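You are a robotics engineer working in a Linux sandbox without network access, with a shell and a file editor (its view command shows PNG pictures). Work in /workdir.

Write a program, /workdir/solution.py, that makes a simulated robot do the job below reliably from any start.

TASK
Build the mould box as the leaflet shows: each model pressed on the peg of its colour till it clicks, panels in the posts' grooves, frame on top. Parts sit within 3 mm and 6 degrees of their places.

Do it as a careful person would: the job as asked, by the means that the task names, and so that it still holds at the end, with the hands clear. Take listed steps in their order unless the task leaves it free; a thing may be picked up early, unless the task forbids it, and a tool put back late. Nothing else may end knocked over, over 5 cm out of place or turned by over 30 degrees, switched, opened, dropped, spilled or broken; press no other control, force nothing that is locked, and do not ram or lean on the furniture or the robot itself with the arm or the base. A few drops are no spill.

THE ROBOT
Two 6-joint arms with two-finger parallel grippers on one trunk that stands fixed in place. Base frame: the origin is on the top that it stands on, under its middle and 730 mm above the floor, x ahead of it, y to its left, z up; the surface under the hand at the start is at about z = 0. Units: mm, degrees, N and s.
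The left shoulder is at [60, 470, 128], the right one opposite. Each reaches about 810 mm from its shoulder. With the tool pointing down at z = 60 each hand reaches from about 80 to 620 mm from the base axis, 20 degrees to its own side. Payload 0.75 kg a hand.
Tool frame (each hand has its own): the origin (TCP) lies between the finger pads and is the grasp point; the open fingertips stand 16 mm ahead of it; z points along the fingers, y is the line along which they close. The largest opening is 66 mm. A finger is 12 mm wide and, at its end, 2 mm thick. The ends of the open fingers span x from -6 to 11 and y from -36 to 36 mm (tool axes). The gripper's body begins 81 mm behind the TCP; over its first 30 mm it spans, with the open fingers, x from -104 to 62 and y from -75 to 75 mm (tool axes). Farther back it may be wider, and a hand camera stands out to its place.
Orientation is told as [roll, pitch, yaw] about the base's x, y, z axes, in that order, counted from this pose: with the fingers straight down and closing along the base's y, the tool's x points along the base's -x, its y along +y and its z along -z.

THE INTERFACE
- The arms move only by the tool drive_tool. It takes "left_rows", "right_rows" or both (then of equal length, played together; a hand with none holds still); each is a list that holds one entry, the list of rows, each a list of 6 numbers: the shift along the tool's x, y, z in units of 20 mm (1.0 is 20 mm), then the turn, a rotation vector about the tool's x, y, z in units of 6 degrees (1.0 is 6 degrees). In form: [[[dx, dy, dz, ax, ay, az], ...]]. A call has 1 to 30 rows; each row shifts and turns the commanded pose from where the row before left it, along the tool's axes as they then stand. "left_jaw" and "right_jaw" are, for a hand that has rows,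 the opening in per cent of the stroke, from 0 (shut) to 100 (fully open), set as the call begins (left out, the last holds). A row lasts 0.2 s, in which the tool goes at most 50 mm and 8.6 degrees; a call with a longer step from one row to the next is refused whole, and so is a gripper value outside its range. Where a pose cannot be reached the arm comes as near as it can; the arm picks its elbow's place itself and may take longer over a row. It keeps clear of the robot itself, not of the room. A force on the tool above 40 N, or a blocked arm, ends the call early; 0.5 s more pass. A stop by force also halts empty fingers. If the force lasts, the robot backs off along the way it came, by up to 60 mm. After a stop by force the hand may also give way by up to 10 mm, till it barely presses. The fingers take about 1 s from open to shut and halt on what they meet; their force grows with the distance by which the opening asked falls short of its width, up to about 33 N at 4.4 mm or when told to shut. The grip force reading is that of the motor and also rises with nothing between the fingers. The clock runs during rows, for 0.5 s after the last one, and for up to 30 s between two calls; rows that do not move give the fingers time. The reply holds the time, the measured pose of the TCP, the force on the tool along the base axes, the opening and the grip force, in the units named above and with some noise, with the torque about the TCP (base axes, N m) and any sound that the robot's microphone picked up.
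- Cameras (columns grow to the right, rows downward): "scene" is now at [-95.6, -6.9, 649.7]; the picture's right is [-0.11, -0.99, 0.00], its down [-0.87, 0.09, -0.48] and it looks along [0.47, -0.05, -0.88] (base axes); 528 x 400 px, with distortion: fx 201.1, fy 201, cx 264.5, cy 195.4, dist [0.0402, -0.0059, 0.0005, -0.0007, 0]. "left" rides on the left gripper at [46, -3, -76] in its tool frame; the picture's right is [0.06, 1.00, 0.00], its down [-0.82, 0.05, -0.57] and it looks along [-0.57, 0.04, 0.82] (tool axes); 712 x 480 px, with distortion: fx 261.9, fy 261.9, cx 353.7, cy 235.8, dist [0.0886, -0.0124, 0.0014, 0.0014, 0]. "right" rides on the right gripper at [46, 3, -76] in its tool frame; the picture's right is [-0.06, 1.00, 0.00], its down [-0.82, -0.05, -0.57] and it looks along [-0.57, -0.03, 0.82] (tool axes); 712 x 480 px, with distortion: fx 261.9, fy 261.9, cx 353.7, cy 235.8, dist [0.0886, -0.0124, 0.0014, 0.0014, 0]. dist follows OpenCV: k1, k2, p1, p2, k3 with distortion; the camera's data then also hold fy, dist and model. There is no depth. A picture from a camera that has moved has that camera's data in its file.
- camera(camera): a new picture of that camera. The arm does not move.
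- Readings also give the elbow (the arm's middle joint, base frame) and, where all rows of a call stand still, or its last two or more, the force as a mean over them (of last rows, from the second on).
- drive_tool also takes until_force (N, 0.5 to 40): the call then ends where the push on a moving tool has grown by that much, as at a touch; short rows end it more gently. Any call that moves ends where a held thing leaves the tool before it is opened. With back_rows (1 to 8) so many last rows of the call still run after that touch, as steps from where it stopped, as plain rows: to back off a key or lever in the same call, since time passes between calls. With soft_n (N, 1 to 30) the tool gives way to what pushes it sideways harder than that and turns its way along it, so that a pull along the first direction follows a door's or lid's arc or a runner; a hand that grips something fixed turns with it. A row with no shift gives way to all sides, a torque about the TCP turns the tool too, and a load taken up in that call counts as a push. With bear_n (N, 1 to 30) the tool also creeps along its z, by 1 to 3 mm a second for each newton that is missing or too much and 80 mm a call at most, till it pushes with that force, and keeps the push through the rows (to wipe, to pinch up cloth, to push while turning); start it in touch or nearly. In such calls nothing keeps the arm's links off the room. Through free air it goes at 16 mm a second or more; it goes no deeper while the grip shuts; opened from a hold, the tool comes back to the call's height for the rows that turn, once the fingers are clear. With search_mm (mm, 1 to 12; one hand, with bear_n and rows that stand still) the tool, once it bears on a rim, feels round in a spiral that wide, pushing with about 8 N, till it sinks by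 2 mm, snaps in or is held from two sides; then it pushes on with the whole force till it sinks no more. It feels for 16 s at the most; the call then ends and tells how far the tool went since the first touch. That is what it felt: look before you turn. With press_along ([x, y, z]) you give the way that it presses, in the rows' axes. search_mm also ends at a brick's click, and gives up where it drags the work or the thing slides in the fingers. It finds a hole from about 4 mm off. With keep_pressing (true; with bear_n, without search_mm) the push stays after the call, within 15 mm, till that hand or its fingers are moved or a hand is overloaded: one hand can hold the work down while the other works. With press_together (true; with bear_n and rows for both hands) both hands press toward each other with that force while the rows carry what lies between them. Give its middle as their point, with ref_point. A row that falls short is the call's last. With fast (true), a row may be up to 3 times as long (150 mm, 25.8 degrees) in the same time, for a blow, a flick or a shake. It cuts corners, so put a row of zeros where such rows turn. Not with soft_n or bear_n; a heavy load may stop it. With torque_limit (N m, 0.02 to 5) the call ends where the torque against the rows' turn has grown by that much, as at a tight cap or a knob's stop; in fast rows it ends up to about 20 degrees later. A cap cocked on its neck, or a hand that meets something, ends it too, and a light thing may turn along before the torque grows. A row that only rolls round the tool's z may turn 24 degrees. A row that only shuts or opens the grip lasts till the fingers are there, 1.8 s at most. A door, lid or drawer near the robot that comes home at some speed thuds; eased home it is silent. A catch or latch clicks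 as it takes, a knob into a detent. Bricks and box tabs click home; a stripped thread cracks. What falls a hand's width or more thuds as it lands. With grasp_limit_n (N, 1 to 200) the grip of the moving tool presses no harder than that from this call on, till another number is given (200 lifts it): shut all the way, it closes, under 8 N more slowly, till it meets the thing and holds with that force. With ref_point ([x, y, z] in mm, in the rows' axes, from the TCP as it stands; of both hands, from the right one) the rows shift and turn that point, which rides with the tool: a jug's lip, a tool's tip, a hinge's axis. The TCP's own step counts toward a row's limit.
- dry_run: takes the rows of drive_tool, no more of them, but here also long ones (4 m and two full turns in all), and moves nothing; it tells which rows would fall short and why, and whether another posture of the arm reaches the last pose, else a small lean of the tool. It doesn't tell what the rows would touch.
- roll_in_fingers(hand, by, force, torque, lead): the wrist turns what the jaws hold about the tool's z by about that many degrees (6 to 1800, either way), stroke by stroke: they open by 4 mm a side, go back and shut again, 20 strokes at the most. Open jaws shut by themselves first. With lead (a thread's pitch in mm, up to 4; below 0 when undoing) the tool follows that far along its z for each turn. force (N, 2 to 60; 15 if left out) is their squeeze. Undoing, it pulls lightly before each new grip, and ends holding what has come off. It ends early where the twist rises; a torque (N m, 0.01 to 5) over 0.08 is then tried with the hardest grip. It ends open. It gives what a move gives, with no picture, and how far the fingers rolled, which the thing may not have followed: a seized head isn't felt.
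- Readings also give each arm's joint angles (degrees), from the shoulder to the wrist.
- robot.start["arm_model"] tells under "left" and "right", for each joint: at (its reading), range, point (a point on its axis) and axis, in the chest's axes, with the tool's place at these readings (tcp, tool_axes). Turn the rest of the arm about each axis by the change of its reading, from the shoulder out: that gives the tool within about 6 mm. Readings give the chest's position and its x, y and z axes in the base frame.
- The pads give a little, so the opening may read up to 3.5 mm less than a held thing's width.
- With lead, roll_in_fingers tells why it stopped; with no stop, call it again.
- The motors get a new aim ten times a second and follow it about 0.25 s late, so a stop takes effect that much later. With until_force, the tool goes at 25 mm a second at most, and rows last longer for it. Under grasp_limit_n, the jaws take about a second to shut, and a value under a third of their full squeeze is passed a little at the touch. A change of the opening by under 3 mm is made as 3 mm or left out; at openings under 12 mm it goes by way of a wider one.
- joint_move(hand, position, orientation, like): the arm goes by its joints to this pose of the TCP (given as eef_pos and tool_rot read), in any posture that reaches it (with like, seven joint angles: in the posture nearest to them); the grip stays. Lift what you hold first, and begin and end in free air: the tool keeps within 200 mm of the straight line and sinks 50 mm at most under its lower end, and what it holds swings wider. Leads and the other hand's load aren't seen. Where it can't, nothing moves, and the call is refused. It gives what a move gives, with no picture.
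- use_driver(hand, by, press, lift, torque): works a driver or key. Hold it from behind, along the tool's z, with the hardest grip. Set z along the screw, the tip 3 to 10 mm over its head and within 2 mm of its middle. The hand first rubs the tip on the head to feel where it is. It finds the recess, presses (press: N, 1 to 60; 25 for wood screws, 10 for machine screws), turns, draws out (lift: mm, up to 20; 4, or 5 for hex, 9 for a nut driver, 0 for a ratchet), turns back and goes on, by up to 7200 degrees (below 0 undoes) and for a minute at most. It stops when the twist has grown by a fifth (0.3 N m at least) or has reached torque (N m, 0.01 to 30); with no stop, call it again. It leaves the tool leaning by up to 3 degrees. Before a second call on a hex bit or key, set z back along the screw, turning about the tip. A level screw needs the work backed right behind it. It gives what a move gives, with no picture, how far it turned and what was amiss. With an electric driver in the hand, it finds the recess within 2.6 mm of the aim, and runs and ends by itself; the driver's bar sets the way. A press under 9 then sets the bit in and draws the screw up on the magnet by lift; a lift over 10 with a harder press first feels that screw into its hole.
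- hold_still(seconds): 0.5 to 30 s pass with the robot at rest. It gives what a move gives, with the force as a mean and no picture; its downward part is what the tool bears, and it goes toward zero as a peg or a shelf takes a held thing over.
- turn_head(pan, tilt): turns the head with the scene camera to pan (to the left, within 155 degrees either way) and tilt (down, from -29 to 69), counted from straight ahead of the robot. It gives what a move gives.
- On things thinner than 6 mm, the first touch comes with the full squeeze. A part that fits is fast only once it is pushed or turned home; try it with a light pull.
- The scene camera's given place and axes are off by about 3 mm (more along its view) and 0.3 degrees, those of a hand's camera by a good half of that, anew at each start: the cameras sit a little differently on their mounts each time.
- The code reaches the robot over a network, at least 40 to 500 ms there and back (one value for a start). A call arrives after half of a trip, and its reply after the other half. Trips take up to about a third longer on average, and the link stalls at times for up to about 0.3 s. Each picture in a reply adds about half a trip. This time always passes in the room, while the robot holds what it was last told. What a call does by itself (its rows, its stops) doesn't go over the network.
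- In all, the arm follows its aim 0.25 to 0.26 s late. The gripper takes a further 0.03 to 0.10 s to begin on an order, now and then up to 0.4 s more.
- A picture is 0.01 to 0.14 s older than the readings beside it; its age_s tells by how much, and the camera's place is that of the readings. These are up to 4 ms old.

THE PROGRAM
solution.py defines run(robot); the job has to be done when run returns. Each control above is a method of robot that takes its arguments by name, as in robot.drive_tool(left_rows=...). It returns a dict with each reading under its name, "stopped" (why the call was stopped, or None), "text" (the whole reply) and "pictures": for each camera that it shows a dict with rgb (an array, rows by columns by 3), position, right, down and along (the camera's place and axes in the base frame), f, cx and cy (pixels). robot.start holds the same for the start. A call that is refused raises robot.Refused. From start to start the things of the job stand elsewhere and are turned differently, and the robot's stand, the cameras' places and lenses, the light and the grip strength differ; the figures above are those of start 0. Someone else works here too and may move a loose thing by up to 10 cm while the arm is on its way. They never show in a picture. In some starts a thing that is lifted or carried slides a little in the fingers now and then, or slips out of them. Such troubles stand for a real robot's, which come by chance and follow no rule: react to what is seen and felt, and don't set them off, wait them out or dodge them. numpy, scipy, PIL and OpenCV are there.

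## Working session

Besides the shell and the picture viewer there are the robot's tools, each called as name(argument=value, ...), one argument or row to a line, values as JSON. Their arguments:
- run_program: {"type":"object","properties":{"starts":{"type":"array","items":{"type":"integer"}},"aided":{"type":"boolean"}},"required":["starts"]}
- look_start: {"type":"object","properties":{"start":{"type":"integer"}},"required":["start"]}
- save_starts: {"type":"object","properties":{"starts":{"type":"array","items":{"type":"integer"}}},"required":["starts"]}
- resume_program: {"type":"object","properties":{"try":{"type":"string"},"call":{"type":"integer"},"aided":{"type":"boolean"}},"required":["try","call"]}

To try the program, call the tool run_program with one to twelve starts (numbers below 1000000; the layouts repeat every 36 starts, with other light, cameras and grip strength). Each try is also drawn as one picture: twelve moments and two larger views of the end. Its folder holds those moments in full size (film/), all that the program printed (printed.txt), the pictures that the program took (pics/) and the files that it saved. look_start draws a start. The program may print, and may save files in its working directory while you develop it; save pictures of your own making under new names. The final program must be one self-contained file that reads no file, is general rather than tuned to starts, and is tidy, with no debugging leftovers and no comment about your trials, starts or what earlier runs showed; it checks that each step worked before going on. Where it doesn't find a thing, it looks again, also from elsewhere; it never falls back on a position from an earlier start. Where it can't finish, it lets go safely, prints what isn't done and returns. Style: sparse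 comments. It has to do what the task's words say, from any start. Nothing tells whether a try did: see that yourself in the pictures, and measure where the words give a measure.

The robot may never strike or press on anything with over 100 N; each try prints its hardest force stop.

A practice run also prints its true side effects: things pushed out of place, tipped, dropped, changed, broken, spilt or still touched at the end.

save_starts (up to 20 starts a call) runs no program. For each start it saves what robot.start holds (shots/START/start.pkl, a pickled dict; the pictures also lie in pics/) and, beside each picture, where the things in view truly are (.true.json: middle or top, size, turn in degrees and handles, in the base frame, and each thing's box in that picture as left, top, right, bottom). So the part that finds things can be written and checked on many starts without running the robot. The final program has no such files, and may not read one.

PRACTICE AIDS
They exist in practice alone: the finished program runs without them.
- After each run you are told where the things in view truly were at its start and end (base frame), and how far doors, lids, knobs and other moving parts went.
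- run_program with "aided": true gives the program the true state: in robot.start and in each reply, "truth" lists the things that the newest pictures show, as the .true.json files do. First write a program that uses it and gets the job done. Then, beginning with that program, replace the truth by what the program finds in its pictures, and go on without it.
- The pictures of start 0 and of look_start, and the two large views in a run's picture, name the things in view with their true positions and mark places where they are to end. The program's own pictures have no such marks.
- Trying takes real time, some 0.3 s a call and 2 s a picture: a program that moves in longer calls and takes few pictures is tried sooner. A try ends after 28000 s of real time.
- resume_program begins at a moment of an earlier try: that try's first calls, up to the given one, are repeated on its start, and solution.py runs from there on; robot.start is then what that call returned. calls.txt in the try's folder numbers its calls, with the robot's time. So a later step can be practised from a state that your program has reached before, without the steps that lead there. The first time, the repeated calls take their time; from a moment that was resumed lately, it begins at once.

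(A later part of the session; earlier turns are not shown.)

```bash
cd /workdir && cat src/a_*.py src/b_*.py src/c_*.py
```

```text
"""Builds the mould box: models on their pegs, posts, long panels, short panels, frame."""
import copy
import itertools

import cv2
import numpy as np
from scipy.optimize import least_squares
from scipy.spatial import ConvexHull
from scipy.spatial.transform import Rotation

norm = np.linalg.norm
inv = np.linalg.inv


# ---------------------------------------------------------------- poses (mm, degrees)

def turn(axis, angle):
    a = np.radians(np.asarray(angle, float))
    i, j = (axis + 1) % 3, (axis + 2) % 3
    T = np.zeros(a.shape + (4, 4))
    T[..., axis, axis] = T[..., 3, 3] = 1
    T[..., i, i] = T[..., j, j] = np.cos(a)
    T[..., j, i], T[..., i, j] = np.sin(a), -np.sin(a)
    return T


def rx(angle):
    return turn(0, angle)


def ry(angle):
    return turn(1, angle)


def rz(angle):
    return turn(2, angle)


def pose(R, p):
    T = np.eye(4)
    T[:3, :3], T[:3, 3] = R, p
    return T


def shift(x=0.0, y=0.0, z=0.0):
    return pose(np.eye(3), (x, y, z))


def twist(d):
    return pose(Rotation.from_rotvec(np.radians(d[3:])).as_matrix(), d[:3])


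def untwist(T):
    return np.r_[T[:3, 3], Rotation.from_matrix(T[:3, :3]).as_rotvec(degrees=True)]


def apply(T, points):
    offset = T[..., None, :3, 3] if T.ndim > 2 else T[:3, 3]
    return np.asarray(points, float) @ np.swapaxes(T[..., :3, :3], -1, -2) + offset


def nudge(T, d):
    """T shifted along, and turned about its own origin round, the world's axes."""
    return pose(twist(d)[:3, :3] @ T[:3, :3], T[:3, 3] + d[:3])


def about(point, turned):
    return shift(*point) @ turned @ shift(*-point)


def change(A, B):
    """The nudge that takes A to B."""
    return np.r_[B[:3, 3] - A[:3, 3], untwist(B @ inv(A))[3:]]


def heading(v):
    return np.degrees(np.arctan2(v[1], v[0]))


def levelled(T, z):
    return shift(T[0, 3], T[1, 3], z) @ rz(heading(T[:3, 0]))


def angle_between(a, b):
    return np.degrees(np.arctan2(norm(np.cross(a, b)), np.dot(a, b)))


# ---------------------------------------------------------------- arm kinematics

DOWN = ry(180)
UPPER, FORE, HAND, CRANK = 305.85, 300.0, 199.7, 11.23
LIMITS = np.array([[-170, 170], [-100, 66], [26, 172], [-168, 168], [14, 120], [-168, 168]])


def links(sign, q):
    q = np.asarray(q, float)
    waist = shift(60, -470 * sign, 128) @ rz(sign * q[..., 0])
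    shoulder = waist @ ry(q[..., 1])
    elbow = shoulder @ shift(59.55, 0, 300) @ ry(q[..., 2])
    forearm = elbow @ shift(z=FORE) @ rz(sign * q[..., 3])
    wrist = forearm @ ry(q[..., 4])
    return waist, shoulder, elbow, forearm, wrist, wrist @ shift(z=HAND) @ rz(sign * q[..., 5])


def forward(sign, q):
    return links(sign, q)[-1]


def inverse(sign, T):
    d = T[..., :3, 3] - T[..., :3, 2] * HAND - [60, -470 * sign, 128]
    waist = np.degrees(np.arctan2(d[..., 1], d[..., 0]))
    bend = np.arccos(np.clip(((d * d).sum(-1) - UPPER ** 2 - FORE ** 2) / (2 * UPPER * FORE), -1, 1))
    lean = np.arctan2(np.hypot(d[..., 0], d[..., 1]), d[..., 2])
    lean = np.degrees(lean - np.arctan2(FORE * np.sin(bend), UPPER + FORE * np.cos(bend)))
    bend = np.degrees(bend)
    M = ry(-lean - bend) @ rz(-waist) @ T
    return np.stack([sign * waist, lean - CRANK, bend + CRANK,
                     sign * np.degrees(np.arctan2(M[..., 1, 2], M[..., 0, 2])),
                     np.degrees(np.arccos(np.clip(M[..., 2, 2], -1, 1))),
                     sign * np.degrees(np.arctan2(M[..., 2, 1], -M[..., 2, 0]))], -1)


def jacobian(sign, q, point):
    """The nudge that each joint's degree gives to a point riding on the tool."""
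    frames = links(sign, q)
    axes = np.array([T[:3, k] * (sign if k == 2 else 1) for T, k in zip(frames, (2, 1, 1, 2, 1, 2))])
    levers = point - np.array([T[:3, 3] for T in frames])
    return np.c_[np.radians(np.cross(axes, levers)), axes].T


def within_limits(q):
    return np.minimum(q - LIMITS[:, 0], LIMITS[:, 1] - q).min(-1)


# ---------------------------------------------------------------- shapes

def segment(a, b, spacing):
    """Points along a straight edge, each with the piece of edge that it stands for."""
    a, b = np.array(a, float), np.array(b, float)
    n = max(2, int(norm(b - a) / spacing))
    t = (np.arange(n) + 0.75) / (n + 0.5)
    return np.c_[a + (b - a) * t[:, None], np.tile((b - a) / n, (n, 1))]


def outline(corners, z, spacing):
    return np.vstack([segment((*a, z), (*b, z), spacing) for a, b in zip(corners, np.roll(corners, -1, 0))])


def prism(corners, z0, z1, spacing):
    uprights = [segment((*c, z0), (*c, z1), 1.5 * spacing) for c in corners]
    return np.vstack([outline(corners, z0, spacing), outline(corners, z1, spacing)] + uprights)


def rectangle(hx, hy, x=0.0, y=0.0):
    return np.array([(-hx, -hy), (hx, -hy), (hx, hy), (-hx, hy)], float) + (x, y)


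def circle(r, z, n, x=0.0, y=0.0):
    step = 2 * np.pi / n
    c, s = r * np.cos(np.arange(n) * step), r * np.sin(np.arange(n) * step)
    return np.c_[x + c, y + s, np.full(n, z), -s * step, c * step, np.zeros(n)]


def block(x0, x1, y0, y1, z0, z1):
    return np.array(list(itertools.product((x0, x1), (y0, y1), (z0, z1))), float)


class Lathe:
    """A round body on the z axis through (x, y), given as (radius, height) from the bottom up."""

    def __init__(self, profile, x=0.0, y=0.0):
        self.profile, self.centre = np.array(profile, float), np.array([x, y, 0.0])

    def hulls(self):
        rings = [circle(r, z, 12)[:, :3] + self.centre for r, z in self.profile]
        return [np.vstack([a, b]) for a, b in zip(rings, rings[1:]) if abs(a[0, 2] - b[0, 2]) > 0.3]

    def edges(self, eye):
        """Creases and contour as seen from eye."""
        eye = eye - self.centre
        p = np.vstack([[0, self.profile[0, 1]], self.profile, [0, self.profile[-1, 1]]])
        along = np.diff(p, axis=0)
        length = norm(along, axis=1)
        normal = along[:, ::-1] * [1, -1] / length[:, None]
        found = []
        for (r, z), below, above in zip(self.profile, normal, normal[1:]):
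            ring = circle(r, z, int(10 + 2.4 * r))
            facing = np.c_[ring[:, :2] @ eye[:2] / r - r, np.full(len(ring), eye[2] - z)]
            a, b = facing @ below > 0, facing @ above > 0
            found.append(ring[(a != b) | (a & b & (below @ above < 0.75))])
        for start, d, n, size in zip(p, along, normal, length):
            cosine = (start[0] * n[0] - n[1] * (eye[2] - start[1])) / (n[0] * np.hypot(*eye[:2]) + 1e-9)
            if abs(cosine) < 1 and size > 1.2:
                for a in np.arctan2(eye[1], eye[0]) + np.arccos(cosine) * np.array([1, -1]):
                    ends = [(r * np.cos(a), r * np.sin(a), z) for r, z in (start, start + d)]
                    found.append(segment(*ends, 1.5))
        return np.vstack(found) + np.r_[self.centre, 0, 0, 0]


def planes(points):
    return np.unique(ConvexHull(points).equations.round(4), axis=0)


class Shape:
    """Edges to look for, and convex pieces that hide what lies behind them."""

    def __init__(self, lines=np.zeros((0, 6)), hulls=(), lathes=(), grey=1.0):
        self.lines, self.lathes, self.grey = lines, lathes, grey
        self.hulls = list(hulls) + [h for lathe in lathes for h in lathe.hulls()]
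        faces = [planes(h) for h in self.hulls]
        self.first = np.cumsum([0] + [len(f) for f in faces])[:-1]
        self.faces = np.vstack(faces)
        self.corners = np.vstack(self.hulls)
        self.low, self.high = self.corners.min(0), self.corners.max(0)
        self.middle, self.radius = (self.low + self.high) / 2, norm(self.high - self.low) / 2

    def hides(self, eye, points, margin=-0.12):
        rays = points - eye
        hidden = norm(np.cross(rays, self.middle - eye), axis=1) < (self.radius + 2) * norm(rays, axis=1)
        at_eye = self.faces[:, :3] @ eye + self.faces[:, 3] - margin
        rate = rays[hidden] @ self.faces[:, :3].T
        t = -at_eye / np.where(abs(rate) < 1e-9, 1e-9, rate)
        enters = np.maximum.reduceat(np.where(rate <= -1e-9, t, 0), self.first, axis=1)
        leaves = np.minimum.reduceat(np.where(rate > -1e-9, t, 1), self.first, axis=1)
        hidden[hidden] = (np.maximum(enters, 0) < np.minimum(leaves, 1)).any(1)
        return hidden

    def edges(self, eye):
        found = np.vstack([self.lines] + [lathe.edges(eye) for lathe in self.lathes])
        return found[~self.hides(eye, found[:, :3])]


class Group:
    """Shapes that stand fixed to each other, seen as one."""

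    def __init__(self, members):
        self.members = [(shape, T, inv(T)) for shape, T in members]
        self.middle, self.radius, self.grey = members[0][0].middle, members[0][0].radius, members[0][0].grey

    def hides(self, eye, points, margin=-0.12):
        return np.any([shape.hides(apply(back, eye), apply(back, points), margin)
                       for shape, _, back in self.members], 0)

    def edges(self, eye):
        found = []
        for shape, T, back in self.members:
            own = shape.edges(apply(back, eye))
            found.append(np.c_[apply(T, own[:, :3]), own[:, 3:] @ T[:3, :3].T])
        found = np.vstack(found)
        return found[~self.hides(eye, found[:, :3])]


def box(x0, x1, y0, y1, z0, z1):
    """A piece of bulk to keep clear of: pose, half sizes, radius round its z."""
    return shift((x0 + x1) / 2, (y0 + y1) / 2, (z0 + z1) / 2), abs(np.array([x1 - x0, y1 - y0, z1 - z0])) / 2, 0


def drum(r, z0, z1, x=0.0, y=0.0):
    return shift(x, y, (z0 + z1) / 2), np.array([0, 0, (z1 - z0) / 2]), r


def corners_of(piece):
    T, (x, y, z), r = piece
    rim = (rectangle(x, y)[:, None] + circle(r, 0, 12 if r else 1)[:, :2]).reshape(-1, 2)
    return apply(T, [(*p, side * z) for p in rim for side in (1, -1)])


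def moved(T, bulk):
    return [(T @ at, half, r) for at, half, r in bulk]


# ---------------------------------------------------------------- the kit

BASE_TOP, SOCKET, PEG, PIN, WALL = 16.0, 10.0, 7.0, 9.0, 52.0
CORNERS = rectangle(70, 50)
PEGS = {"red": -38.0, "purple": 0.0, "yellow": 38.0}
PAD_MIDDLE, TIP = 2.5, 16.0


class Grip:
    """The tool's pose on a part: the pads pinch at point, with the fingertips overhang beyond it."""

    def __init__(self, point, turned, overhang, width, cost):
        self.T = shift(*point) @ turned @ DOWN @ shift(-PAD_MIDDLE, 0, overhang - TIP)
        self.width, self.cost = width, cost
        self.opening = min(width + 15, 66)

    def altered(self, **changes):
        other = copy.copy(self)
        vars(other).update(changes)
        return other


class Kind:
    """What is known of one sort of thing.

    rests: how it can lie on a level top; same: its symmetries; seats: its places on the base;
    entry: how far above a seat it begins to engage; patch: its colour, and that patch's radius and heights;
    makeshifts: grips for when none of the usual ones will do."""

    def __init__(self, name, patch, shape, bulk, rests=(np.eye(4),), same=(np.eye(4),), grips=(), seats=(), entry=0.0, makeshifts=()):
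        self.name, self.patch, self.shape, self.bulk = name, patch, shape, bulk
        lever = max(0.5, np.radians(norm(shape.high[:2])))
        self.weight = np.array([1, 1, 0.4, lever, lever, lever if len(shape.lines) else 0.03])
        self.same, self.grips, self.seats, self.entry = np.array(same), grips, seats, entry
        self.makeshifts = [grip.altered(opening=grip.width + 7) for grip in [*grips, *makeshifts]]
        self.rests = []
        for R in rests:
            x, y, _ = apply(R, shape.middle)
            self.rests.append(shift(-x, -y, -apply(R, shape.corners)[:, 2].min()) @ R)


def base_kind():
    hole = 11.5
    lines = [prism(rectangle(95, 75), -BASE_TOP, 0, 4)]
    lines += [prism(rectangle(hole, hole, *corner), -SOCKET + 0.3, 0, 2) for corner in CORNERS]
    lines += [circle(12, 0.4, 32, x) for x in PEGS.values()]
    hulls = [block(hole - 70, 70 - hole, -75, 75, -BASE_TOP, 0), block(-95, 95, hole - 50, 50 - hole, -BASE_TOP, 0)]
    for k in (1, -1):
        hulls += [block(-95, 95, k * 75, k * (50 + hole), -BASE_TOP, 0), block(k * 95, k * (70 + hole), -75, 75, -BASE_TOP, 0)]
    bulk = [box(-95, 95, -75, 75, -BASE_TOP, 0)] + [drum(3, 0, PEG, x) for x in PEGS.values()]
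    return Kind("base", ("purple", 12, [BASE_TOP]), Shape(np.vstack(lines), hulls), bulk)


def model_kind(name, colour, profile, tilt, pinch, bulk):
    width = 2 * np.interp(pinch, *np.array(profile).T[::-1])
    costs = {0: 0.3, 20: 0.2, 38: 0, 45: 0, 52: 0.1, 60: 0.5, 75: 0.3, 90: 0, 110: 0.5, 135: 1}
    grips = [Grip((0, 0, pinch), ry(side * lean), 7, width, cost)
             for lean, cost in costs.items() for side in ((1, -1) if lean else (1,))]
    by_foot = [Grip((0, 0, 4.5), ry(lean), 6, 16, 1) for lean in (-135, -110, -90, -60, 60, 90, 110, 135)]
    return Kind(name, (colour, 13, [13]), Shape(lathes=[Lathe(profile)], grey=0.4), bulk, (ry(tilt), np.eye(4), rx(180)),
                rz(np.arange(0, 360, 15)), grips, [shift(PEGS[colour])], PEG, by_foot)


def post_kind():
    h, w, d, top = 11, 3.2, 6.1, WALL + SOCKET
    section = np.array([(-h, -h), (h, -h), (h, -w), (d, -w), (d, w), (h, w), (h, h), (w, h), (w, d), (-w, d), (-w, h), (-h, h)])
    hulls = [block(-h, d, -h, d, 0, top), block(0, h, -h, -w, 0, top), block(-h, -w, 0, h, 0, top), block(w, h, w, h, 0, top)]
    pin = Lathe([(4.5, top), (4.5, top + PIN - 1.2), (3.3, top + PIN)])
    costs = {0: 0, -15: 0.2, -30: 0.6, -42: 1.2, -50: 2, 15: 0.6, 30: 1.8, 45: 2.6, 90: 1, -90: 1}
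    grips = [Grip((0, 0, 51), rz(yaw) @ ry(lean), 9, 22, cost) for yaw in (0, 90, 180, 270) for lean, cost in costs.items()]
    return Kind("post", ("dark", 12, [12, 35, 58]), Shape(prism(section, 0, top, 2), hulls, [pin]),
                [box(-h, h, -h, h, 0, top), drum(4.5, top, top + PIN)],
                [np.eye(4)] + [ry(90) @ rz(a) for a in (0, 90, 180, 270)], grips=grips,
                seats=[shift(*corner, -SOCKET) @ rz(90 * i) for i, corner in enumerate(CORNERS)], entry=SOCKET)


def panel_kind(name, half, seats):
    extent = (-half, half, -2.5, 2.5, 0, WALL)
    flip = shift(z=WALL) @ ry(180)
    costs = {0: 0, -15: 0.2, -30: 0.6, -42: 1.4, 15: 0.3, 30: 0.9, 42: 1.8}
    grips = [Grip((x, 0, WALL - 11), ry(lean), 9, 5, cost + abs(x) / 25)
             for x in (0, -18, 18) for lean, cost in costs.items()]
    return Kind(name, ("blue", 40, [25]), Shape(prism(rectangle(half, 2.5), 0, WALL, 3), [block(*extent)], grey=0.5), [box(*extent)],
                (np.eye(4), rx(90)), (np.eye(4), rz(180), flip, flip @ rz(180)), grips, seats, WALL)


def frame_kind():
    top = 10.7
    pieces = [(12, 12, *corner) for corner in CORNERS]
    bars = [(58, 7, 0, 50), (58, 7, 0, -50), (7, 38, 70, 0), (7, 38, -70, 0)]
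    lines = [prism(rectangle(*piece), 0, top, 3) for piece in pieces] + [circle(5.2, top, 16, *corner) for corner in CORNERS]
    lines += [outline(rectangle(*bar), z, 4) for bar in bars for z in (0.2, top - 0.2)]
    extents = [(x - hx, x + hx, y - hy, y + hy, 0, top) for hx, hy, x, y in pieces + bars]
    flip = shift(z=top) @ ry(180)
    grips = [Grip(point, rz(yaw + back) @ ry(lean), 3.2 - abs(lean) / 25, 14, cost + abs(lean) / 25)
             for point, yaw, cost in (((0, 50, 5), 0, 0), ((70, 0, 5), 90, 0.6))
             for back in (0, 180) for lean in (0, -15, 15, -28, 28)]
    return Kind("frame", ("orange", 90, [9]), Shape(np.vstack(lines), [block(*e) for e in extents], grey=0.5), [box(*e) for e in extents],
                same=(np.eye(4), rz(180), flip, flip @ rz(180)), grips=grips, seats=[shift(z=WALL)], entry=PIN)


def leaflet_kind():
    cells = [segment((0, y, 14), (0, y, 276), 10) for y in (-101, 1, 102)] + [segment((0, -200, 146), (0, 200, 146), 10)]
    squares = [outline(rectangle(*r), 0, 6)[:, [2, 1, 0, 5, 4, 3]] for r in ((149, 209, 155, 0), (36, 44, 70, -150))]
    lines = np.vstack(cells + squares)
    lean = ry(26.5)
    shape = Shape(np.c_[apply(lean, lines[:, :3]), apply(lean, lines[:, 3:])], [apply(lean, block(0.3, 3, -211, 211, 0, 305))])
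    return Kind("leaflet", None, shape, moved(lean, [box(-4, 110, -216, 216, 0, 310)]))


BASE, POST, FRAME, LEAFLET = base_kind(), post_kind(), frame_kind(), leaflet_kind()
MODELS = [
    model_kind("cask", "purple", [(8, 0), (8, 9), (9.2, 9), (11.1, 11.5), (12.2, 18), (12.3, 26.2), (11, 33.5), (9.2, 35)],
               79, 22, [drum(12.1, 0, 35)]),
    model_kind("buoy", "red", [(8, 0), (8, 9), (12.5, 12.2), (13.1, 16), (12.5, 19), (7.2, 21.8), (3.2, 33), (4.4, 34), (3, 39)],
               90, 15.5, [drum(12.8, 0, 21), drum(6.5, 21, 39)]),
    model_kind("capstan", "yellow", [(8, 0), (8, 9), (12, 9), (12, 13), (8, 15), (6.1, 22.8), (7, 28), (11.3, 30.4), (11.1, 34), (6, 35.5)],
               93, 12, [drum(12, 0, 36)]),
]
LONG = panel_kind("long panel", 63.5, [shift(0, y) for y in (-50, 50)])
SHORT = panel_kind("short panel", 43.5, [shift(x) @ rz(90) for x in (-70, 70)])
RACK = Kind("slotted block", ("blue", 70, [35]), Shape(prism(rectangle(36, 72), 0, 22, 4), [block(-36, 36, -72, 72, 0, 22)], grey=0.5),
            [box(-36, 36, -72, 72, 0, 22)])
SLOTS = [(kind, shift(0, y, 8)) for kind, y in ((SHORT, -54), (SHORT, -18), (LONG, 18), (LONG, 54))]


# ---------------------------------------------------------------- the robot's own bulk

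# a finger from its tip back: z, x from and to, y of the inner and the outer face
FINGER = np.array([(16, -1.5, 6.5, 0, 1.5), (-30, -19, 20, 3.5, 20), (-45, -25, 29, 4.5, 24),
                   (-55, -29, 32, 5.3, 25), (-64, -29, 30, 6, 25), (-75, -29, 22, 6, 25)])
BODY = np.array([(x, y, -85, 19) for x in (-21, 0, 19) for y in np.linspace(-66, 66, 7)]
                + [(0, y, -103, 34) for y in (-52, -18, 18, 52)]
                + [(48, 0, -79, 19), (-87, 0, -119, 42), (-50, 0, -120, 27), (0, 0, -135, 46), (0, 0, -170, 48)])


def finger_shape(opening):
    one = np.array([(x, y + opening / 2, z) for z, *sizes in FINGER for x in sizes[:2] for y in sizes[2:]])
    return Shape(hulls=[one, one * [1, -1, 1]])


def finger_balls(opening):
    balls = []
    for z in (14.5, 11, 6, 0, -7, -15, -24, -34, -45, -57):
        x0, x1, y0, y1 = (np.interp(-z, -FINGER[:, 0], column) for column in FINGER.T[1:])
        r = (y1 - y0) / 2
        balls += [(x, side * (opening / 2 + y0 + r), z, r) for x in np.linspace(x0 + r, x1 - r, 3) for side in (1, -1)]
    return np.array(balls)


def arm_balls(sign, q):
    """Centres and radii of balls round the upper arm (the first five), forearm and wrist."""
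    _, shoulder, elbow, _, wrist, _ = links(sign, q)
    centres = [apply(shoulder, [(0, 0, 20), (0, 0, 110), (0, 0, 180), (0, 0, 250), (25, 0, 300)]),
               apply(elbow, [(0, 0, z) for z in (0, 60, 120, 180, 240)]), apply(wrist, [(0, 0, 0)])]
    return np.concatenate(centres, -2), np.array([60, 36, 36, 36, 50, 52, 42, 36, 42, 46, 52.0])


PLINTH = [drum(68, 0, 150), box(-190, -40, -58, 58, 0, 75)] + [(rz(a) @ shift(z=10), np.array([102, 42, 10]), 0) for a in (0, 45, 90, 135)]
PLINTHS = moved(shift(60, -470), PLINTH) + moved(shift(60, 470), PLINTH)
MAST = [drum(50, 0, 70)] + moved(shift(z=50) @ ry(-9), [box(-30, 30, -30, 30, 0, 700)])
SURROUNDINGS = [box(-300, 900, -900, -580, 0, 900), box(552, 900, -600, -270, 0, 135), box(585, 900, -600, 900, 0, 60),
                box(190, 600, 462, 900, 0, 70), box(470, 900, 520, 1000, 0, 270)]
```

```bash
cd /workdir && cat src/d_*.py src/e_*.py
```

```text
# ---------------------------------------------------------------- pictures

OPPONENT = np.array([[0.577, 0.577, 0.577], [0.707, -0.707, 0], [0.408, 0.408, -0.816]], np.float32)
# middle hue, its spread, least saturation
HUES = {"red": (2, 10, 0.4), "orange": (19, 7, 0.52), "yellow": (49, 9, 0.38), "blue": (203, 20, 0.28), "purple": (265, 25, 0.22)}


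def camera_pose(picture):
    R = np.c_[picture["right"], picture["down"], picture["along"]]
    return pose(Rotation.from_matrix(R).as_matrix(), picture["position"])


def white_of(picture):
    pixels = cv2.blur(picture["rgb"].astype(np.float32), (5, 5)).reshape(-1, 3)[::7]
    pale = pixels[pixels.min(1) >= 0.75 * pixels.max(1)]
    low, high = np.percentile(pale.sum(1), [70, 92])
    return pale[(pale.sum(1) >= low) & (pale.sum(1) <= high)].mean(0)


def sample(image, pixels):
    return cv2.remap(image, pixels.astype(np.float32), None, cv2.INTER_LINEAR, borderMode=cv2.BORDER_REPLICATE)


class View:
    """One picture, its camera's pose T, and the things known to stand in the way: (owner, shape, pose)."""

    def __init__(self, picture, T, white):
        self.T, self.blockers, self.least_grey = T, [], 0
        self.f = np.array([picture["f"], picture["fy"]])
        self.c = np.array([picture["cx"], picture["cy"]])
        self.dist = np.array(picture["dist"], float)
        self.load((picture["rgb"] * 160.0 / white).astype(np.float32))

    def load(self, rgb):
        self.raw, self.rgb = rgb, cv2.GaussianBlur(rgb, (0, 0), 0.7)
        self.image = self.rgb @ OPPONENT.T
        self.size = np.array(rgb.shape[1::-1])
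        self.grain = 1.0 + 1.6 * np.median(norm(np.diff(self.image, axis=1), axis=2))
        self.ridges = {}

    def coarse(self):
        small = copy.copy(self)
        small.f, small.c = self.f / 4, (self.c - 1.5) / 4
        small.load(cv2.resize(self.rgb, None, fx=0.25, fy=0.25, interpolation=cv2.INTER_AREA))
        return small

    def in_hand(self, tool):
        """The view counted from the tool, with the shade between the fingers lightened."""
        other, back = copy.copy(self), inv(tool)
        other.T, other.blockers = back @ self.T, [(owner, shape, back @ T) for owner, shape, T in self.blockers]
        other.load(np.sqrt(640 * np.maximum(self.raw, 1)))
        other.least_grey = 1
        return other

    def project(self, points):
        p = (points - self.T[:3, 3]) @ self.T[:3, :3]
        depth = np.maximum(p[..., 2], 1e-3)
        x, y = p[..., 0] / depth, p[..., 1] / depth
        r = np.minimum(x * x + y * y, 4)
        k1, k2, p1, p2, k3 = self.dist
        return np.stack([x * k + 2 * p1 * x * y + p2 * (r + 2 * x * x),
                         y * k + p1 * (r + 2 * y * y) + 2 * p2 * x * y], -1) * self.f + self.c

    def scale(self, point):
        """Millimetres per pixel."""
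        return max((point - self.T[:3, 3]) @ self.T[:3, 2], 20.0) / self.f[0]

    def sees(self, points, but=()):
        uv = self.project(points)
        seen = ((uv > 3) & (uv < self.size - 4)).all(1)
        for owner, shape, T in self.blockers:
            if seen.any() and owner not in but:
                back = inv(T)
                seen[seen] = ~shape.hides(apply(back, self.T[:3, 3]), apply(back, points[seen]), 0.6)
        return seen

    def likeness(self, colour):
        hue, saturation, value = cv2.split(cv2.cvtColor(self.rgb / 160, cv2.COLOR_RGB2HSV))
        if colour == "dark":
            return np.clip((0.62 - value) / 0.16, 0, 1) * np.clip((0.34 - saturation) / 0.1, 0, 1)
        middle, spread, least = HUES[colour]
        near = np.clip(1.7 - abs((hue - middle + 180) % 360 - 180) / spread, 0, 1)
        return near * np.clip((saturation - least) / 0.15 + 0.5, 0, 1) * (value > 0.12)

    def tint(self, colour, points):
        return sample(self.likeness(colour), self.project(points)[None])[0]

    def cover(self, hulls, balls=()):
        """The part of the picture that these convex pieces and balls take up."""
        mask = np.zeros(self.rgb.shape[:2], np.uint8)
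        for hull in hulls:
            uv = self.project(hull[(hull - self.T[:3, 3]) @ self.T[:3, 2] > 8])
            if len(uv) > 2:
                cv2.fillConvexPoly(mask, cv2.convexHull(np.clip(uv, -5000, 5000).round().astype(np.int32)), 1)
        for *centre, r in balls:
            uv = np.clip(self.project(np.array(centre)), -5000, 5000)
            cv2.circle(mask, (int(uv[0]), int(uv[1])), int(1.1 * r / self.scale(np.array(centre))), 1, -1)
        return cv2.dilate(mask, np.ones((3, 3), np.uint8), iterations=int(self.f[0] / 120)) > 0

    def spots(self, colour, radius, heights, area, covered):
        """Places (x, y) in the area where a patch of that colour and about that radius stands out, best first."""
        cell, rim = 3, 30
        x, y = np.meshgrid(np.arange(area[0] - rim, area[1] + rim, cell), np.arange(area[2] - rim, area[3] + rim, cell))
        like = np.pad((self.likeness(colour) * ~covered)[1:-1, 1:-1], 1)
        top = np.mean([sample(like, self.project(np.stack([x, y, np.full(x.shape, z)], -1))) for z in heights], 0)
        score = cv2.GaussianBlur(top, (0, 0), 0.6 * radius / cell) - cv2.GaussianBlur(top, (0, 0), 1.7 * radius / cell)
        width = 2 * int(1.5 * radius / cell) + 1
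        peaks = (score >= cv2.dilate(score, np.ones((width, width), np.uint8))) & (score > 0.015)
        peaks &= (x >= area[0]) & (x <= area[1]) & (y >= area[2]) & (y <= area[3])
        return sorted(zip(score[peaks], np.c_[x[peaks], y[peaks]]), key=lambda entry: -entry[0])

    def edges(self, shape, T, but=()):
        """The shape's visible edge points (own frame), with their pixels, normals and lengths in the picture."""
        found = shape.edges(apply(inv(T), self.T[:3, 3]))
        found = found[self.sees(apply(T, found[:, :3]), but)]
        uv = self.project(apply(T, found[:, :3]))
        along = self.project(apply(T, found[:, :3] + 0.1 * found[:, 3:])) - uv
        length = norm(along, axis=1) + 1e-9
        return found[:, :3], uv, along[:, ::-1] * [1, -1] / length[:, None], np.minimum(10 * length, 12)

    def nearest_edges(self, uv, normal, reach, grey):
        """Distance along each normal to the likeliest edge, and its strength over the grain."""
        t = np.arange(-reach - 1, reach + 1.01, 0.5)
        across = uv[:, None] + normal[:, None] * t[:, None]
        side = (normal[:, ::-1] * [1, -1])[:, None]
        profile = sum(sample(self.image, across + k * side) for k in (-1, 0, 1)) * np.array([max(grey, self.least_grey), 1, 1]) / 3
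        slope, t = norm(profile[:, 2:] - profile[:, :-2], axis=2), t[1:-1]
        peak = (slope[:, 1:-1] >= slope[:, :-2]) & (slope[:, 1:-1] > slope[:, 2:])
        capped = np.minimum(slope[:, 1:-1], 4 * self.grain) + 0.15 * slope[:, 1:-1]
        i = np.argmax(capped * peak * np.exp(-0.5 * (t[1:-1] / (0.7 * reach)) ** 2), 1) + 1
        row = np.arange(len(i))
        a, b, c = slope[row, i - 1], slope[row, i], slope[row, i + 1]
        fine = np.clip(0.25 * (c - a) / np.maximum(2 * b - a - c, 1e-6), -0.25, 0.25)
        return t[i] + fine, b * peak[row, i - 1] / self.grain

    def ridge(self, grey):
        """Edge strength for eight directions, for trying many poses at once."""
        if grey not in self.ridges:
            image = self.image * np.array([max(grey, self.least_grey), 1, 1], np.float32)
            gx, gy = (cv2.Sobel(image, -1, i, 1 - i) / 8 for i in (1, 0))
            xx, xy, yy = (gx * gx).sum(2), (gx * gy).sum(2), (gy * gy).sum(2)
            maps = []
            for a in np.arange(8) * np.pi / 8:
                aligned = (xx - yy) * np.cos(2 * a) + 2 * xy * np.sin(2 * a)
                maps.append(cv2.GaussianBlur(aligned / (xx + yy + 2 * self.grain ** 2), (0, 0), 0.7))
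            self.ridges[grey] = np.array(maps, np.float32)
        return self.ridges[grey]

    def support(self, shape, uv, normal):
        way = np.round(np.arctan2(normal[:, 1], normal[:, 0]) * 8 / np.pi).astype(int) % 8
        at = np.clip(np.round(uv).astype(int), 0, self.size - 1)
        return self.ridge(shape.grey)[way, at[..., 1], at[..., 0]]


class Fit:
    """A pose, the share of the expected edges that the pictures show there, and their length in pixels."""

    def __init__(self, T, share=0.0, length=0.0, spread=None):
        self.T, self.share, self.length, self.spread = T, share, length, spread
        self.evidence = (share - 0.3) * length


def best_of(fits):
    return max(fits, key=lambda found: found.evidence if found.length else -np.inf, default=Fit(np.eye(4)))


def fit(views, shape, T, slack, but=(), prior=None, reaches=(4, 2.5, 1.5, 1.5)):
    """Lays the shape's edges on the pictures'. slack: the spread of the pose about prior, per world axis."""
    prior, weight = T if prior is None else prior, 1 / np.array(slack, float) ** 2
    for reach in reaches:
        terms = []
        for view in views:
            points, uv, normal, length = view.edges(shape, T, but)
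            if len(points):
                miss, strength = view.nearest_edges(uv, normal, reach, shape.grey)
                world = apply(T, points)
                moves = [np.tile(e, (len(world), 1)) for e in np.eye(3)]
                moves += [np.cross(np.radians(e), world - T[:3, 3]) for e in np.eye(3)]
                J = [((view.project(world + 0.01 * m) - uv) * normal).sum(1) * 100 for m in moves]
                terms.append(np.c_[np.array(J).T, miss, strength, length])
        if sum(map(len, terms)) < 8:
            return Fit(T)
        terms = np.vstack(terms)
        J, (miss, strength, length) = terms[:, :6], terms[:, 6:].T
        trust = np.clip((strength - 0.7) / 2.5, 0, 1) * length / (4 + length.sum() / 400)
        d, back = np.zeros(6), change(T, prior)
        for width in reach * np.array([0.7, 0.45, 0.3, 0.25, 0.25]):
            w = trust / (1 + ((miss - J @ d) / width) ** 2)
            spread = inv(J.T @ (J * w[:, None]) + np.diag(weight))
            d = spread @ (J.T @ (w * miss) + weight * back)
        T = nudge(T, d)
        met = np.clip(strength - 0.6, 0, 1) * np.exp(-((miss - J @ d) / 0.9) ** 2)
    return Fit(T, met @ length / length.sum(), length.sum(), spread)


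def search(view, shape, poses, span, but=(), axes=(0, 1)):
    """Slides each of the poses along the two axes by up to span; returns the best place of each, best first."""
    step = 1.4 * view.scale(poses[0][:3, 3])
    steps = np.arange(-int(span / step), int(span / step) + 1) * step
    grid = np.array(list(itertools.product(steps, steps))) @ np.eye(3)[list(axes)]
    ranked = []
    for T in poses:
        points, uv, normal, length = view.edges(shape, T, but)
        if len(points) >= 12:
            skip = int(2 * len(points) / min(length.sum(), 400)) + 1
            pixels = view.project(apply(T, points[::skip]) + grid[:, None])
            score = view.support(shape, pixels, normal[::skip]) @ length[::skip] * skip
            ranked.append((score.max(), shift(*grid[score.argmax()]) @ T))
    return [T for _, T in sorted(ranked, key=lambda entry: -entry[0])]


def refit_held(view, shape, local, prior, slack, but):
    """The part's pose in the fingers, and whether it has left its prior, as it fits clearly better swung or slid."""
    stayed, fits, ranked = fit([view], shape, local, slack, but, prior), [], []
    slides = np.array([(x, 0, z) for x in np.arange(-9, 9.1, 0.6) for z in np.arange(-9, 13, 1.5)])
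    for angle in range(-48, 49, 4):
        T = about(np.array([PAD_MIDDLE, 0, 10]), ry(angle)) @ local
        points, _, normal, length = (column[::2] for column in view.edges(shape, T, but))
        tried = slides[norm(slides, axis=1) < (14 if abs(angle) < 10 else 3)]
        if len(points) >= 8:
            score = view.support(shape, view.project(apply(T, points) + tried[:, None]), normal) @ length / length.sum()
            score -= 0.004 * norm(tried, axis=1)
            ranked.append((score.max(), shift(*tried[score.argmax()]) @ T))
    for _, T in sorted(ranked, key=lambda entry: -entry[0])[:4]:
        fits.append(fit([view], shape, T, (1.5, 1, 1.5, 1, 2, 1), but, reaches=(3, 2, 1.5)))

    def worth(found):
        gone = norm(apply(found.T, shape.corners) - apply(stayed.T, shape.corners), axis=1).mean()
        return found.share - (found is not stayed) * (0.05 + 0.012 * min(gone, 10))

    found = max([stayed] + fits, key=worth)
    return found, found is not stayed


def track(view, shape, poses, span, slack, but=(), axes=(0, 1)):
    """The best fit near any of the poses; a thing that is large in the picture is first sought in a coarse copy."""
    large = shape.radius > 90 * view.scale(apply(poses[0], shape.middle))
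    first, fits = view.coarse() if large else view, []
    for prior in search(first, shape, poses, span, but, axes)[:3]:
        T = fit([first], shape, prior, slack, but).T if large else prior
        fits.append(fit([view], shape, T, slack, but, prior))
    return best_of(fits)


# ---------------------------------------------------------------- planning

RELAY = 4.0  # the cost of setting a part down on the way
BACKED = shift(z=-32)  # where the hand stands for its last look before a grip


class Trouble(Exception):
    """A step didn't come out as it should."""


class Bulk:
    def __init__(self, pieces):
        T = np.array([piece[0] for piece in pieces])
        self.axes, self.centre = T[:, :3, :3], T[:, :3, 3]
        self.half, self.round = np.array([piece[1] for piece in pieces]), np.array([piece[2] for piece in pieces])
        self.extent = np.einsum("kij,kj->ki", abs(self.axes), self.half + self.round[:, None] * [1, 1, 0])

    def gap(self, centres, radii):
        """The least distance from each set of balls, as far as it is under 40 mm."""
        low, high = centres.min((0, 1)) - radii.max() - 40, centres.max((0, 1)) + radii.max() + 40
        k = ((self.centre + self.extent > low) & (self.centre - self.extent < high)).all(1)
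        if not k.any():
            return np.full(len(centres), 40.0)
        out = abs((centres.reshape(-1, 3) - self.centre[k, None]) @ self.axes[k]) - self.half[k, None]
        side = np.hypot(np.maximum(out[..., 0], 0), np.maximum(out[..., 1], 0)) - self.round[k, None]
        side += np.minimum(out[..., :2].max(-1), 0)
        d = np.hypot(np.maximum(side, 0), np.maximum(out[..., 2], 0)) + np.minimum(np.maximum(side, out[..., 2]), 0)
        return np.minimum((d.min(0).reshape(centres.shape[:2]) - radii).min(1), 40)


def line(sign, A, B):
    """Joint angles along the straight way from A to B."""
    d = change(A, B)
    n = int(max(norm(d[:3]) / 8, norm(d[3:]) / 3)) + 1
    return inverse(sign, np.array([nudge(A, d * t) for t in np.linspace(0, 1, n + 1)]))


def lifted(T, heights):
    raised = np.repeat(T[None], len(heights), 0)
    raised[:, 2, 3] += heights
    return raised


class Space:
    """The room that one arm has among the given bulk."""

    def __init__(self, sign, bulk, shunned=()):
        self.sign, self.shunned = sign, shunned
        self.round_hand, self.round_arm = Bulk(bulk + PLINTHS), Bulk(bulk)
        self.fingers = {}

    def room(self, q, opening, load=None):
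        """Per posture, the gap to the nearest thing and the gap to the table."""
        if opening not in self.fingers:
            self.fingers[opening] = np.vstack([finger_balls(opening), BODY])
        balls = self.fingers[opening] if load is None else np.vstack([self.fingers[opening], load])
        T = forward(self.sign, q)
        hand, (arm, radii) = apply(T, balls[:, :3]), arm_balls(self.sign, q)
        own = norm(apply(T, BODY[::2, :3])[:, :, None] - arm[:, None, :5], axis=-1) - radii[:5] - BODY[::2, 3:]
        gap = np.min([self.round_hand.gap(hand, balls[:, 3]), self.round_arm.gap(arm[:, 1:], radii[1:]), own.min((1, 2))], 0)
        return gap, (hand[..., 2] - balls[:, 3]).min(1)

    def spare(self, q):
        """Degrees to the nearest joint limit or shunned posture."""
        return np.min([within_limits(q)] + [norm((q - other) * [1, 1, 1, 0.4, 0.6, 0.3], axis=-1) - 15 for other in self.shunned], 0)

    def rate(self, T, opening, lift, need=1.0):
        """Per tool pose, the cost of working there and leaving it; infinite where that can't be done."""
        ways = [shift(z=height) @ T for height in np.linspace(0, lift, 4)] + [T @ BACKED]
        q = inverse(self.sign, np.stack(ways, 1))
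        spare, cost = self.spare(q).min(1), np.full(len(T), np.inf)
        good = (spare > 0) & (T[:, 2, 2] < -0.45) & (abs(T[:, 2, 1]) < 0.3)
        if good.any():
            gap, height = (value.reshape(-1, 5).min(1) for value in self.room(q[good].reshape(-1, 6), opening))
            lean, roll = np.degrees(np.arccos(np.minimum(-T[good, 2, 2], 1))), np.degrees(np.arcsin(T[good, 2, 1]))
            sums = (lean / 50) ** 2 + (roll / 12) ** 2 + 3 * np.maximum(0, 1 - (gap - need) / 12) ** 2
            cost[good] = np.where((gap > need) & (height > 0.3), sums + np.maximum(0, 1 - spare[good] / 12) ** 2, np.inf)
        return cost

    def above(self, T, opening, load):
        """The pose straight over T from which to travel."""
        heights = np.linspace(0, np.clip(185 - T[2, 3], 0, 150), 12)
        column = lifted(T, heights)
        q = inverse(self.sign, column)
        gap = self.room(q, opening)[0]
        good = (within_limits(q) > -2) & (gap >= min(gap[0], 10) - 3)
        good[0] = True
        return column[len(good) - 1 if good.all() else good.argmin() - 1]

    def route(self, a, b, opening, load):
        """Postures to pass, from a to b, that keep the arm and its load clear."""
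        at_ends = np.minimum(*self.room(np.array([a, b]), opening, load)) - 2
        ends = forward(self.sign, np.array([a, b]))[:, :3, 3]

        def free(p, q, margin):
            path = np.linspace(p, q, int((abs(q - p) * [1, 1, 1, 0.4, 0.4, 0.3]).max() / 2) + 3)
            away = norm(forward(self.sign, path)[:, None, :3, 3] - ends, axis=-1)
            return (np.minimum(*self.room(path, opening, load)) >= np.minimum(margin, (at_ends + away / 5).min(1))).all()

        random = np.random.default_rng(0)
        for margin in (24, 14):
            if free(a, b, margin):
                return [a, b]
            for spread in np.linspace(0.25, 1.5, 120):
                shares = [0.5] if random.random() < 0.5 else [0.1, 0.9]
                step = spread * ([0, -14, 0, 0, 0, 0] + random.normal(size=(len(shares), 6)) * [6, 12, 16, 15, 15, 40])
                stops = [a, *np.clip(a + np.outer(shares, b - a) + step, *LIMITS.T), b]
                if all(free(p, q, margin) for p, q in zip(stops, stops[1:])):
                    return stops
        raise Trouble("no free way for the arm")

    def viewpoints(self, target, distance, leans=(0, 20, 35), need=15):
        """Tool poses that show the target above the fingers, with their costs and postures."""
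        poses = np.array([shift(*target) @ rz(way) @ ry(lean) @ rz(yaw - way) @ DOWN @ shift(-8, 0, -distance)
                          for lean in leans for way in range(0, 360 if lean else 1, 45) for yaw in range(0, 360, 30)])
        q = inverse(self.sign, poses)
        keep = self.spare(q) > 4
        if keep.any():
            keep[keep] = np.minimum(*self.room(q[keep], 66)) > need
        return poses[keep], q[keep]


class Carry:
    """One move of a part by one arm: the grip (in the part's own frame) and where the part goes."""

    def __init__(self, cost, sign, grip, hold, goal, seat=None):
        self.cost, self.sign, self.grip, self.hold, self.goal, self.seat = cost, sign, grip, hold, goal, seat


class Planner:
    """Finds how to bring a part to one of its seats, by way of a free place on the table if need be.

    Its tables tell, per arm and grip, the cost of having the part somewhere and the tool's pose there."""

    def __init__(self, kind, spaces, grips):
        self.kind, self.spaces, self.grips = kind, spaces, grips
        self.holds = kind.same[None] @ np.array([grip.T for grip in grips])[:, None]
        self.own_cost = np.array([grip.cost for grip in grips]) / 2

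    def table(self, T, lift, wanted=True):
        tools = T @ self.holds
        costs = np.full((2, *tools.shape[:2]), np.inf)
        for space, cost, rows in zip(self.spaces, costs, np.broadcast_to(wanted, costs.shape[:2])):
            for opening in {grip.opening for grip in self.grips}:
                some = rows & [grip.opening == opening for grip in self.grips]
                cost[some] = space.rate(tools[some].reshape(-1, 4, 4), opening, lift).reshape(-1, tools.shape[1])
        return costs.min(2) + self.own_cost, tools[np.arange(len(tools)), costs.argmin(2)]

    def holding(self, sign, T):
        """The table for a part at T that this arm holds by the last of the grips."""
        costs = np.full((2, len(self.holds)), np.inf)
        costs[[space.sign for space in self.spaces].index(sign), -1] = 0
        return costs, np.array([T @ self.holds[:, 0]] * 2)

    def plan(self, T, source, seats, spots):
        """source: the table for taking hold; seats: the free ones by number; spots: places on the table with penalties."""
        def carry(table, extra, seat=None):
            costs = source[0] + table[0] + extra
            at = np.unravel_index(costs.argmin(), costs.shape)
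            hold = inv(T) @ source[1][at]
            return Carry(costs[at], self.spaces[at[0]].sign, self.grips[at[1]], hold, table[1][at] @ inv(hold), seat)

        ends = {number: self.table(seat, self.kind.entry + 22) for number, seat in seats.items()}
        best = min((carry(table, 0, number) for number, table in ends.items()), key=lambda found: found.cost)
        start, end = source[0], np.min([costs for costs, _ in ends.values()], 0)
        wanted, idle = (start < start.min() + 2.5) | (end < end.min() + 2.5), 0
        for penalty, spot in spots:
            if not RELAY + penalty + start.min() + end.min() < best.cost - 0.3 or idle > 40 and best.cost < 2.5 * RELAY:
                break
            there = self.table(spot, 40, wanted)
            found = carry(there, RELAY + penalty + min((there[0] + end).min(), end.min() + 2 * RELAY))
            best, idle = (found, 0) if found.cost < best.cost - 0.1 else (best, idle + 1)
        return best
```

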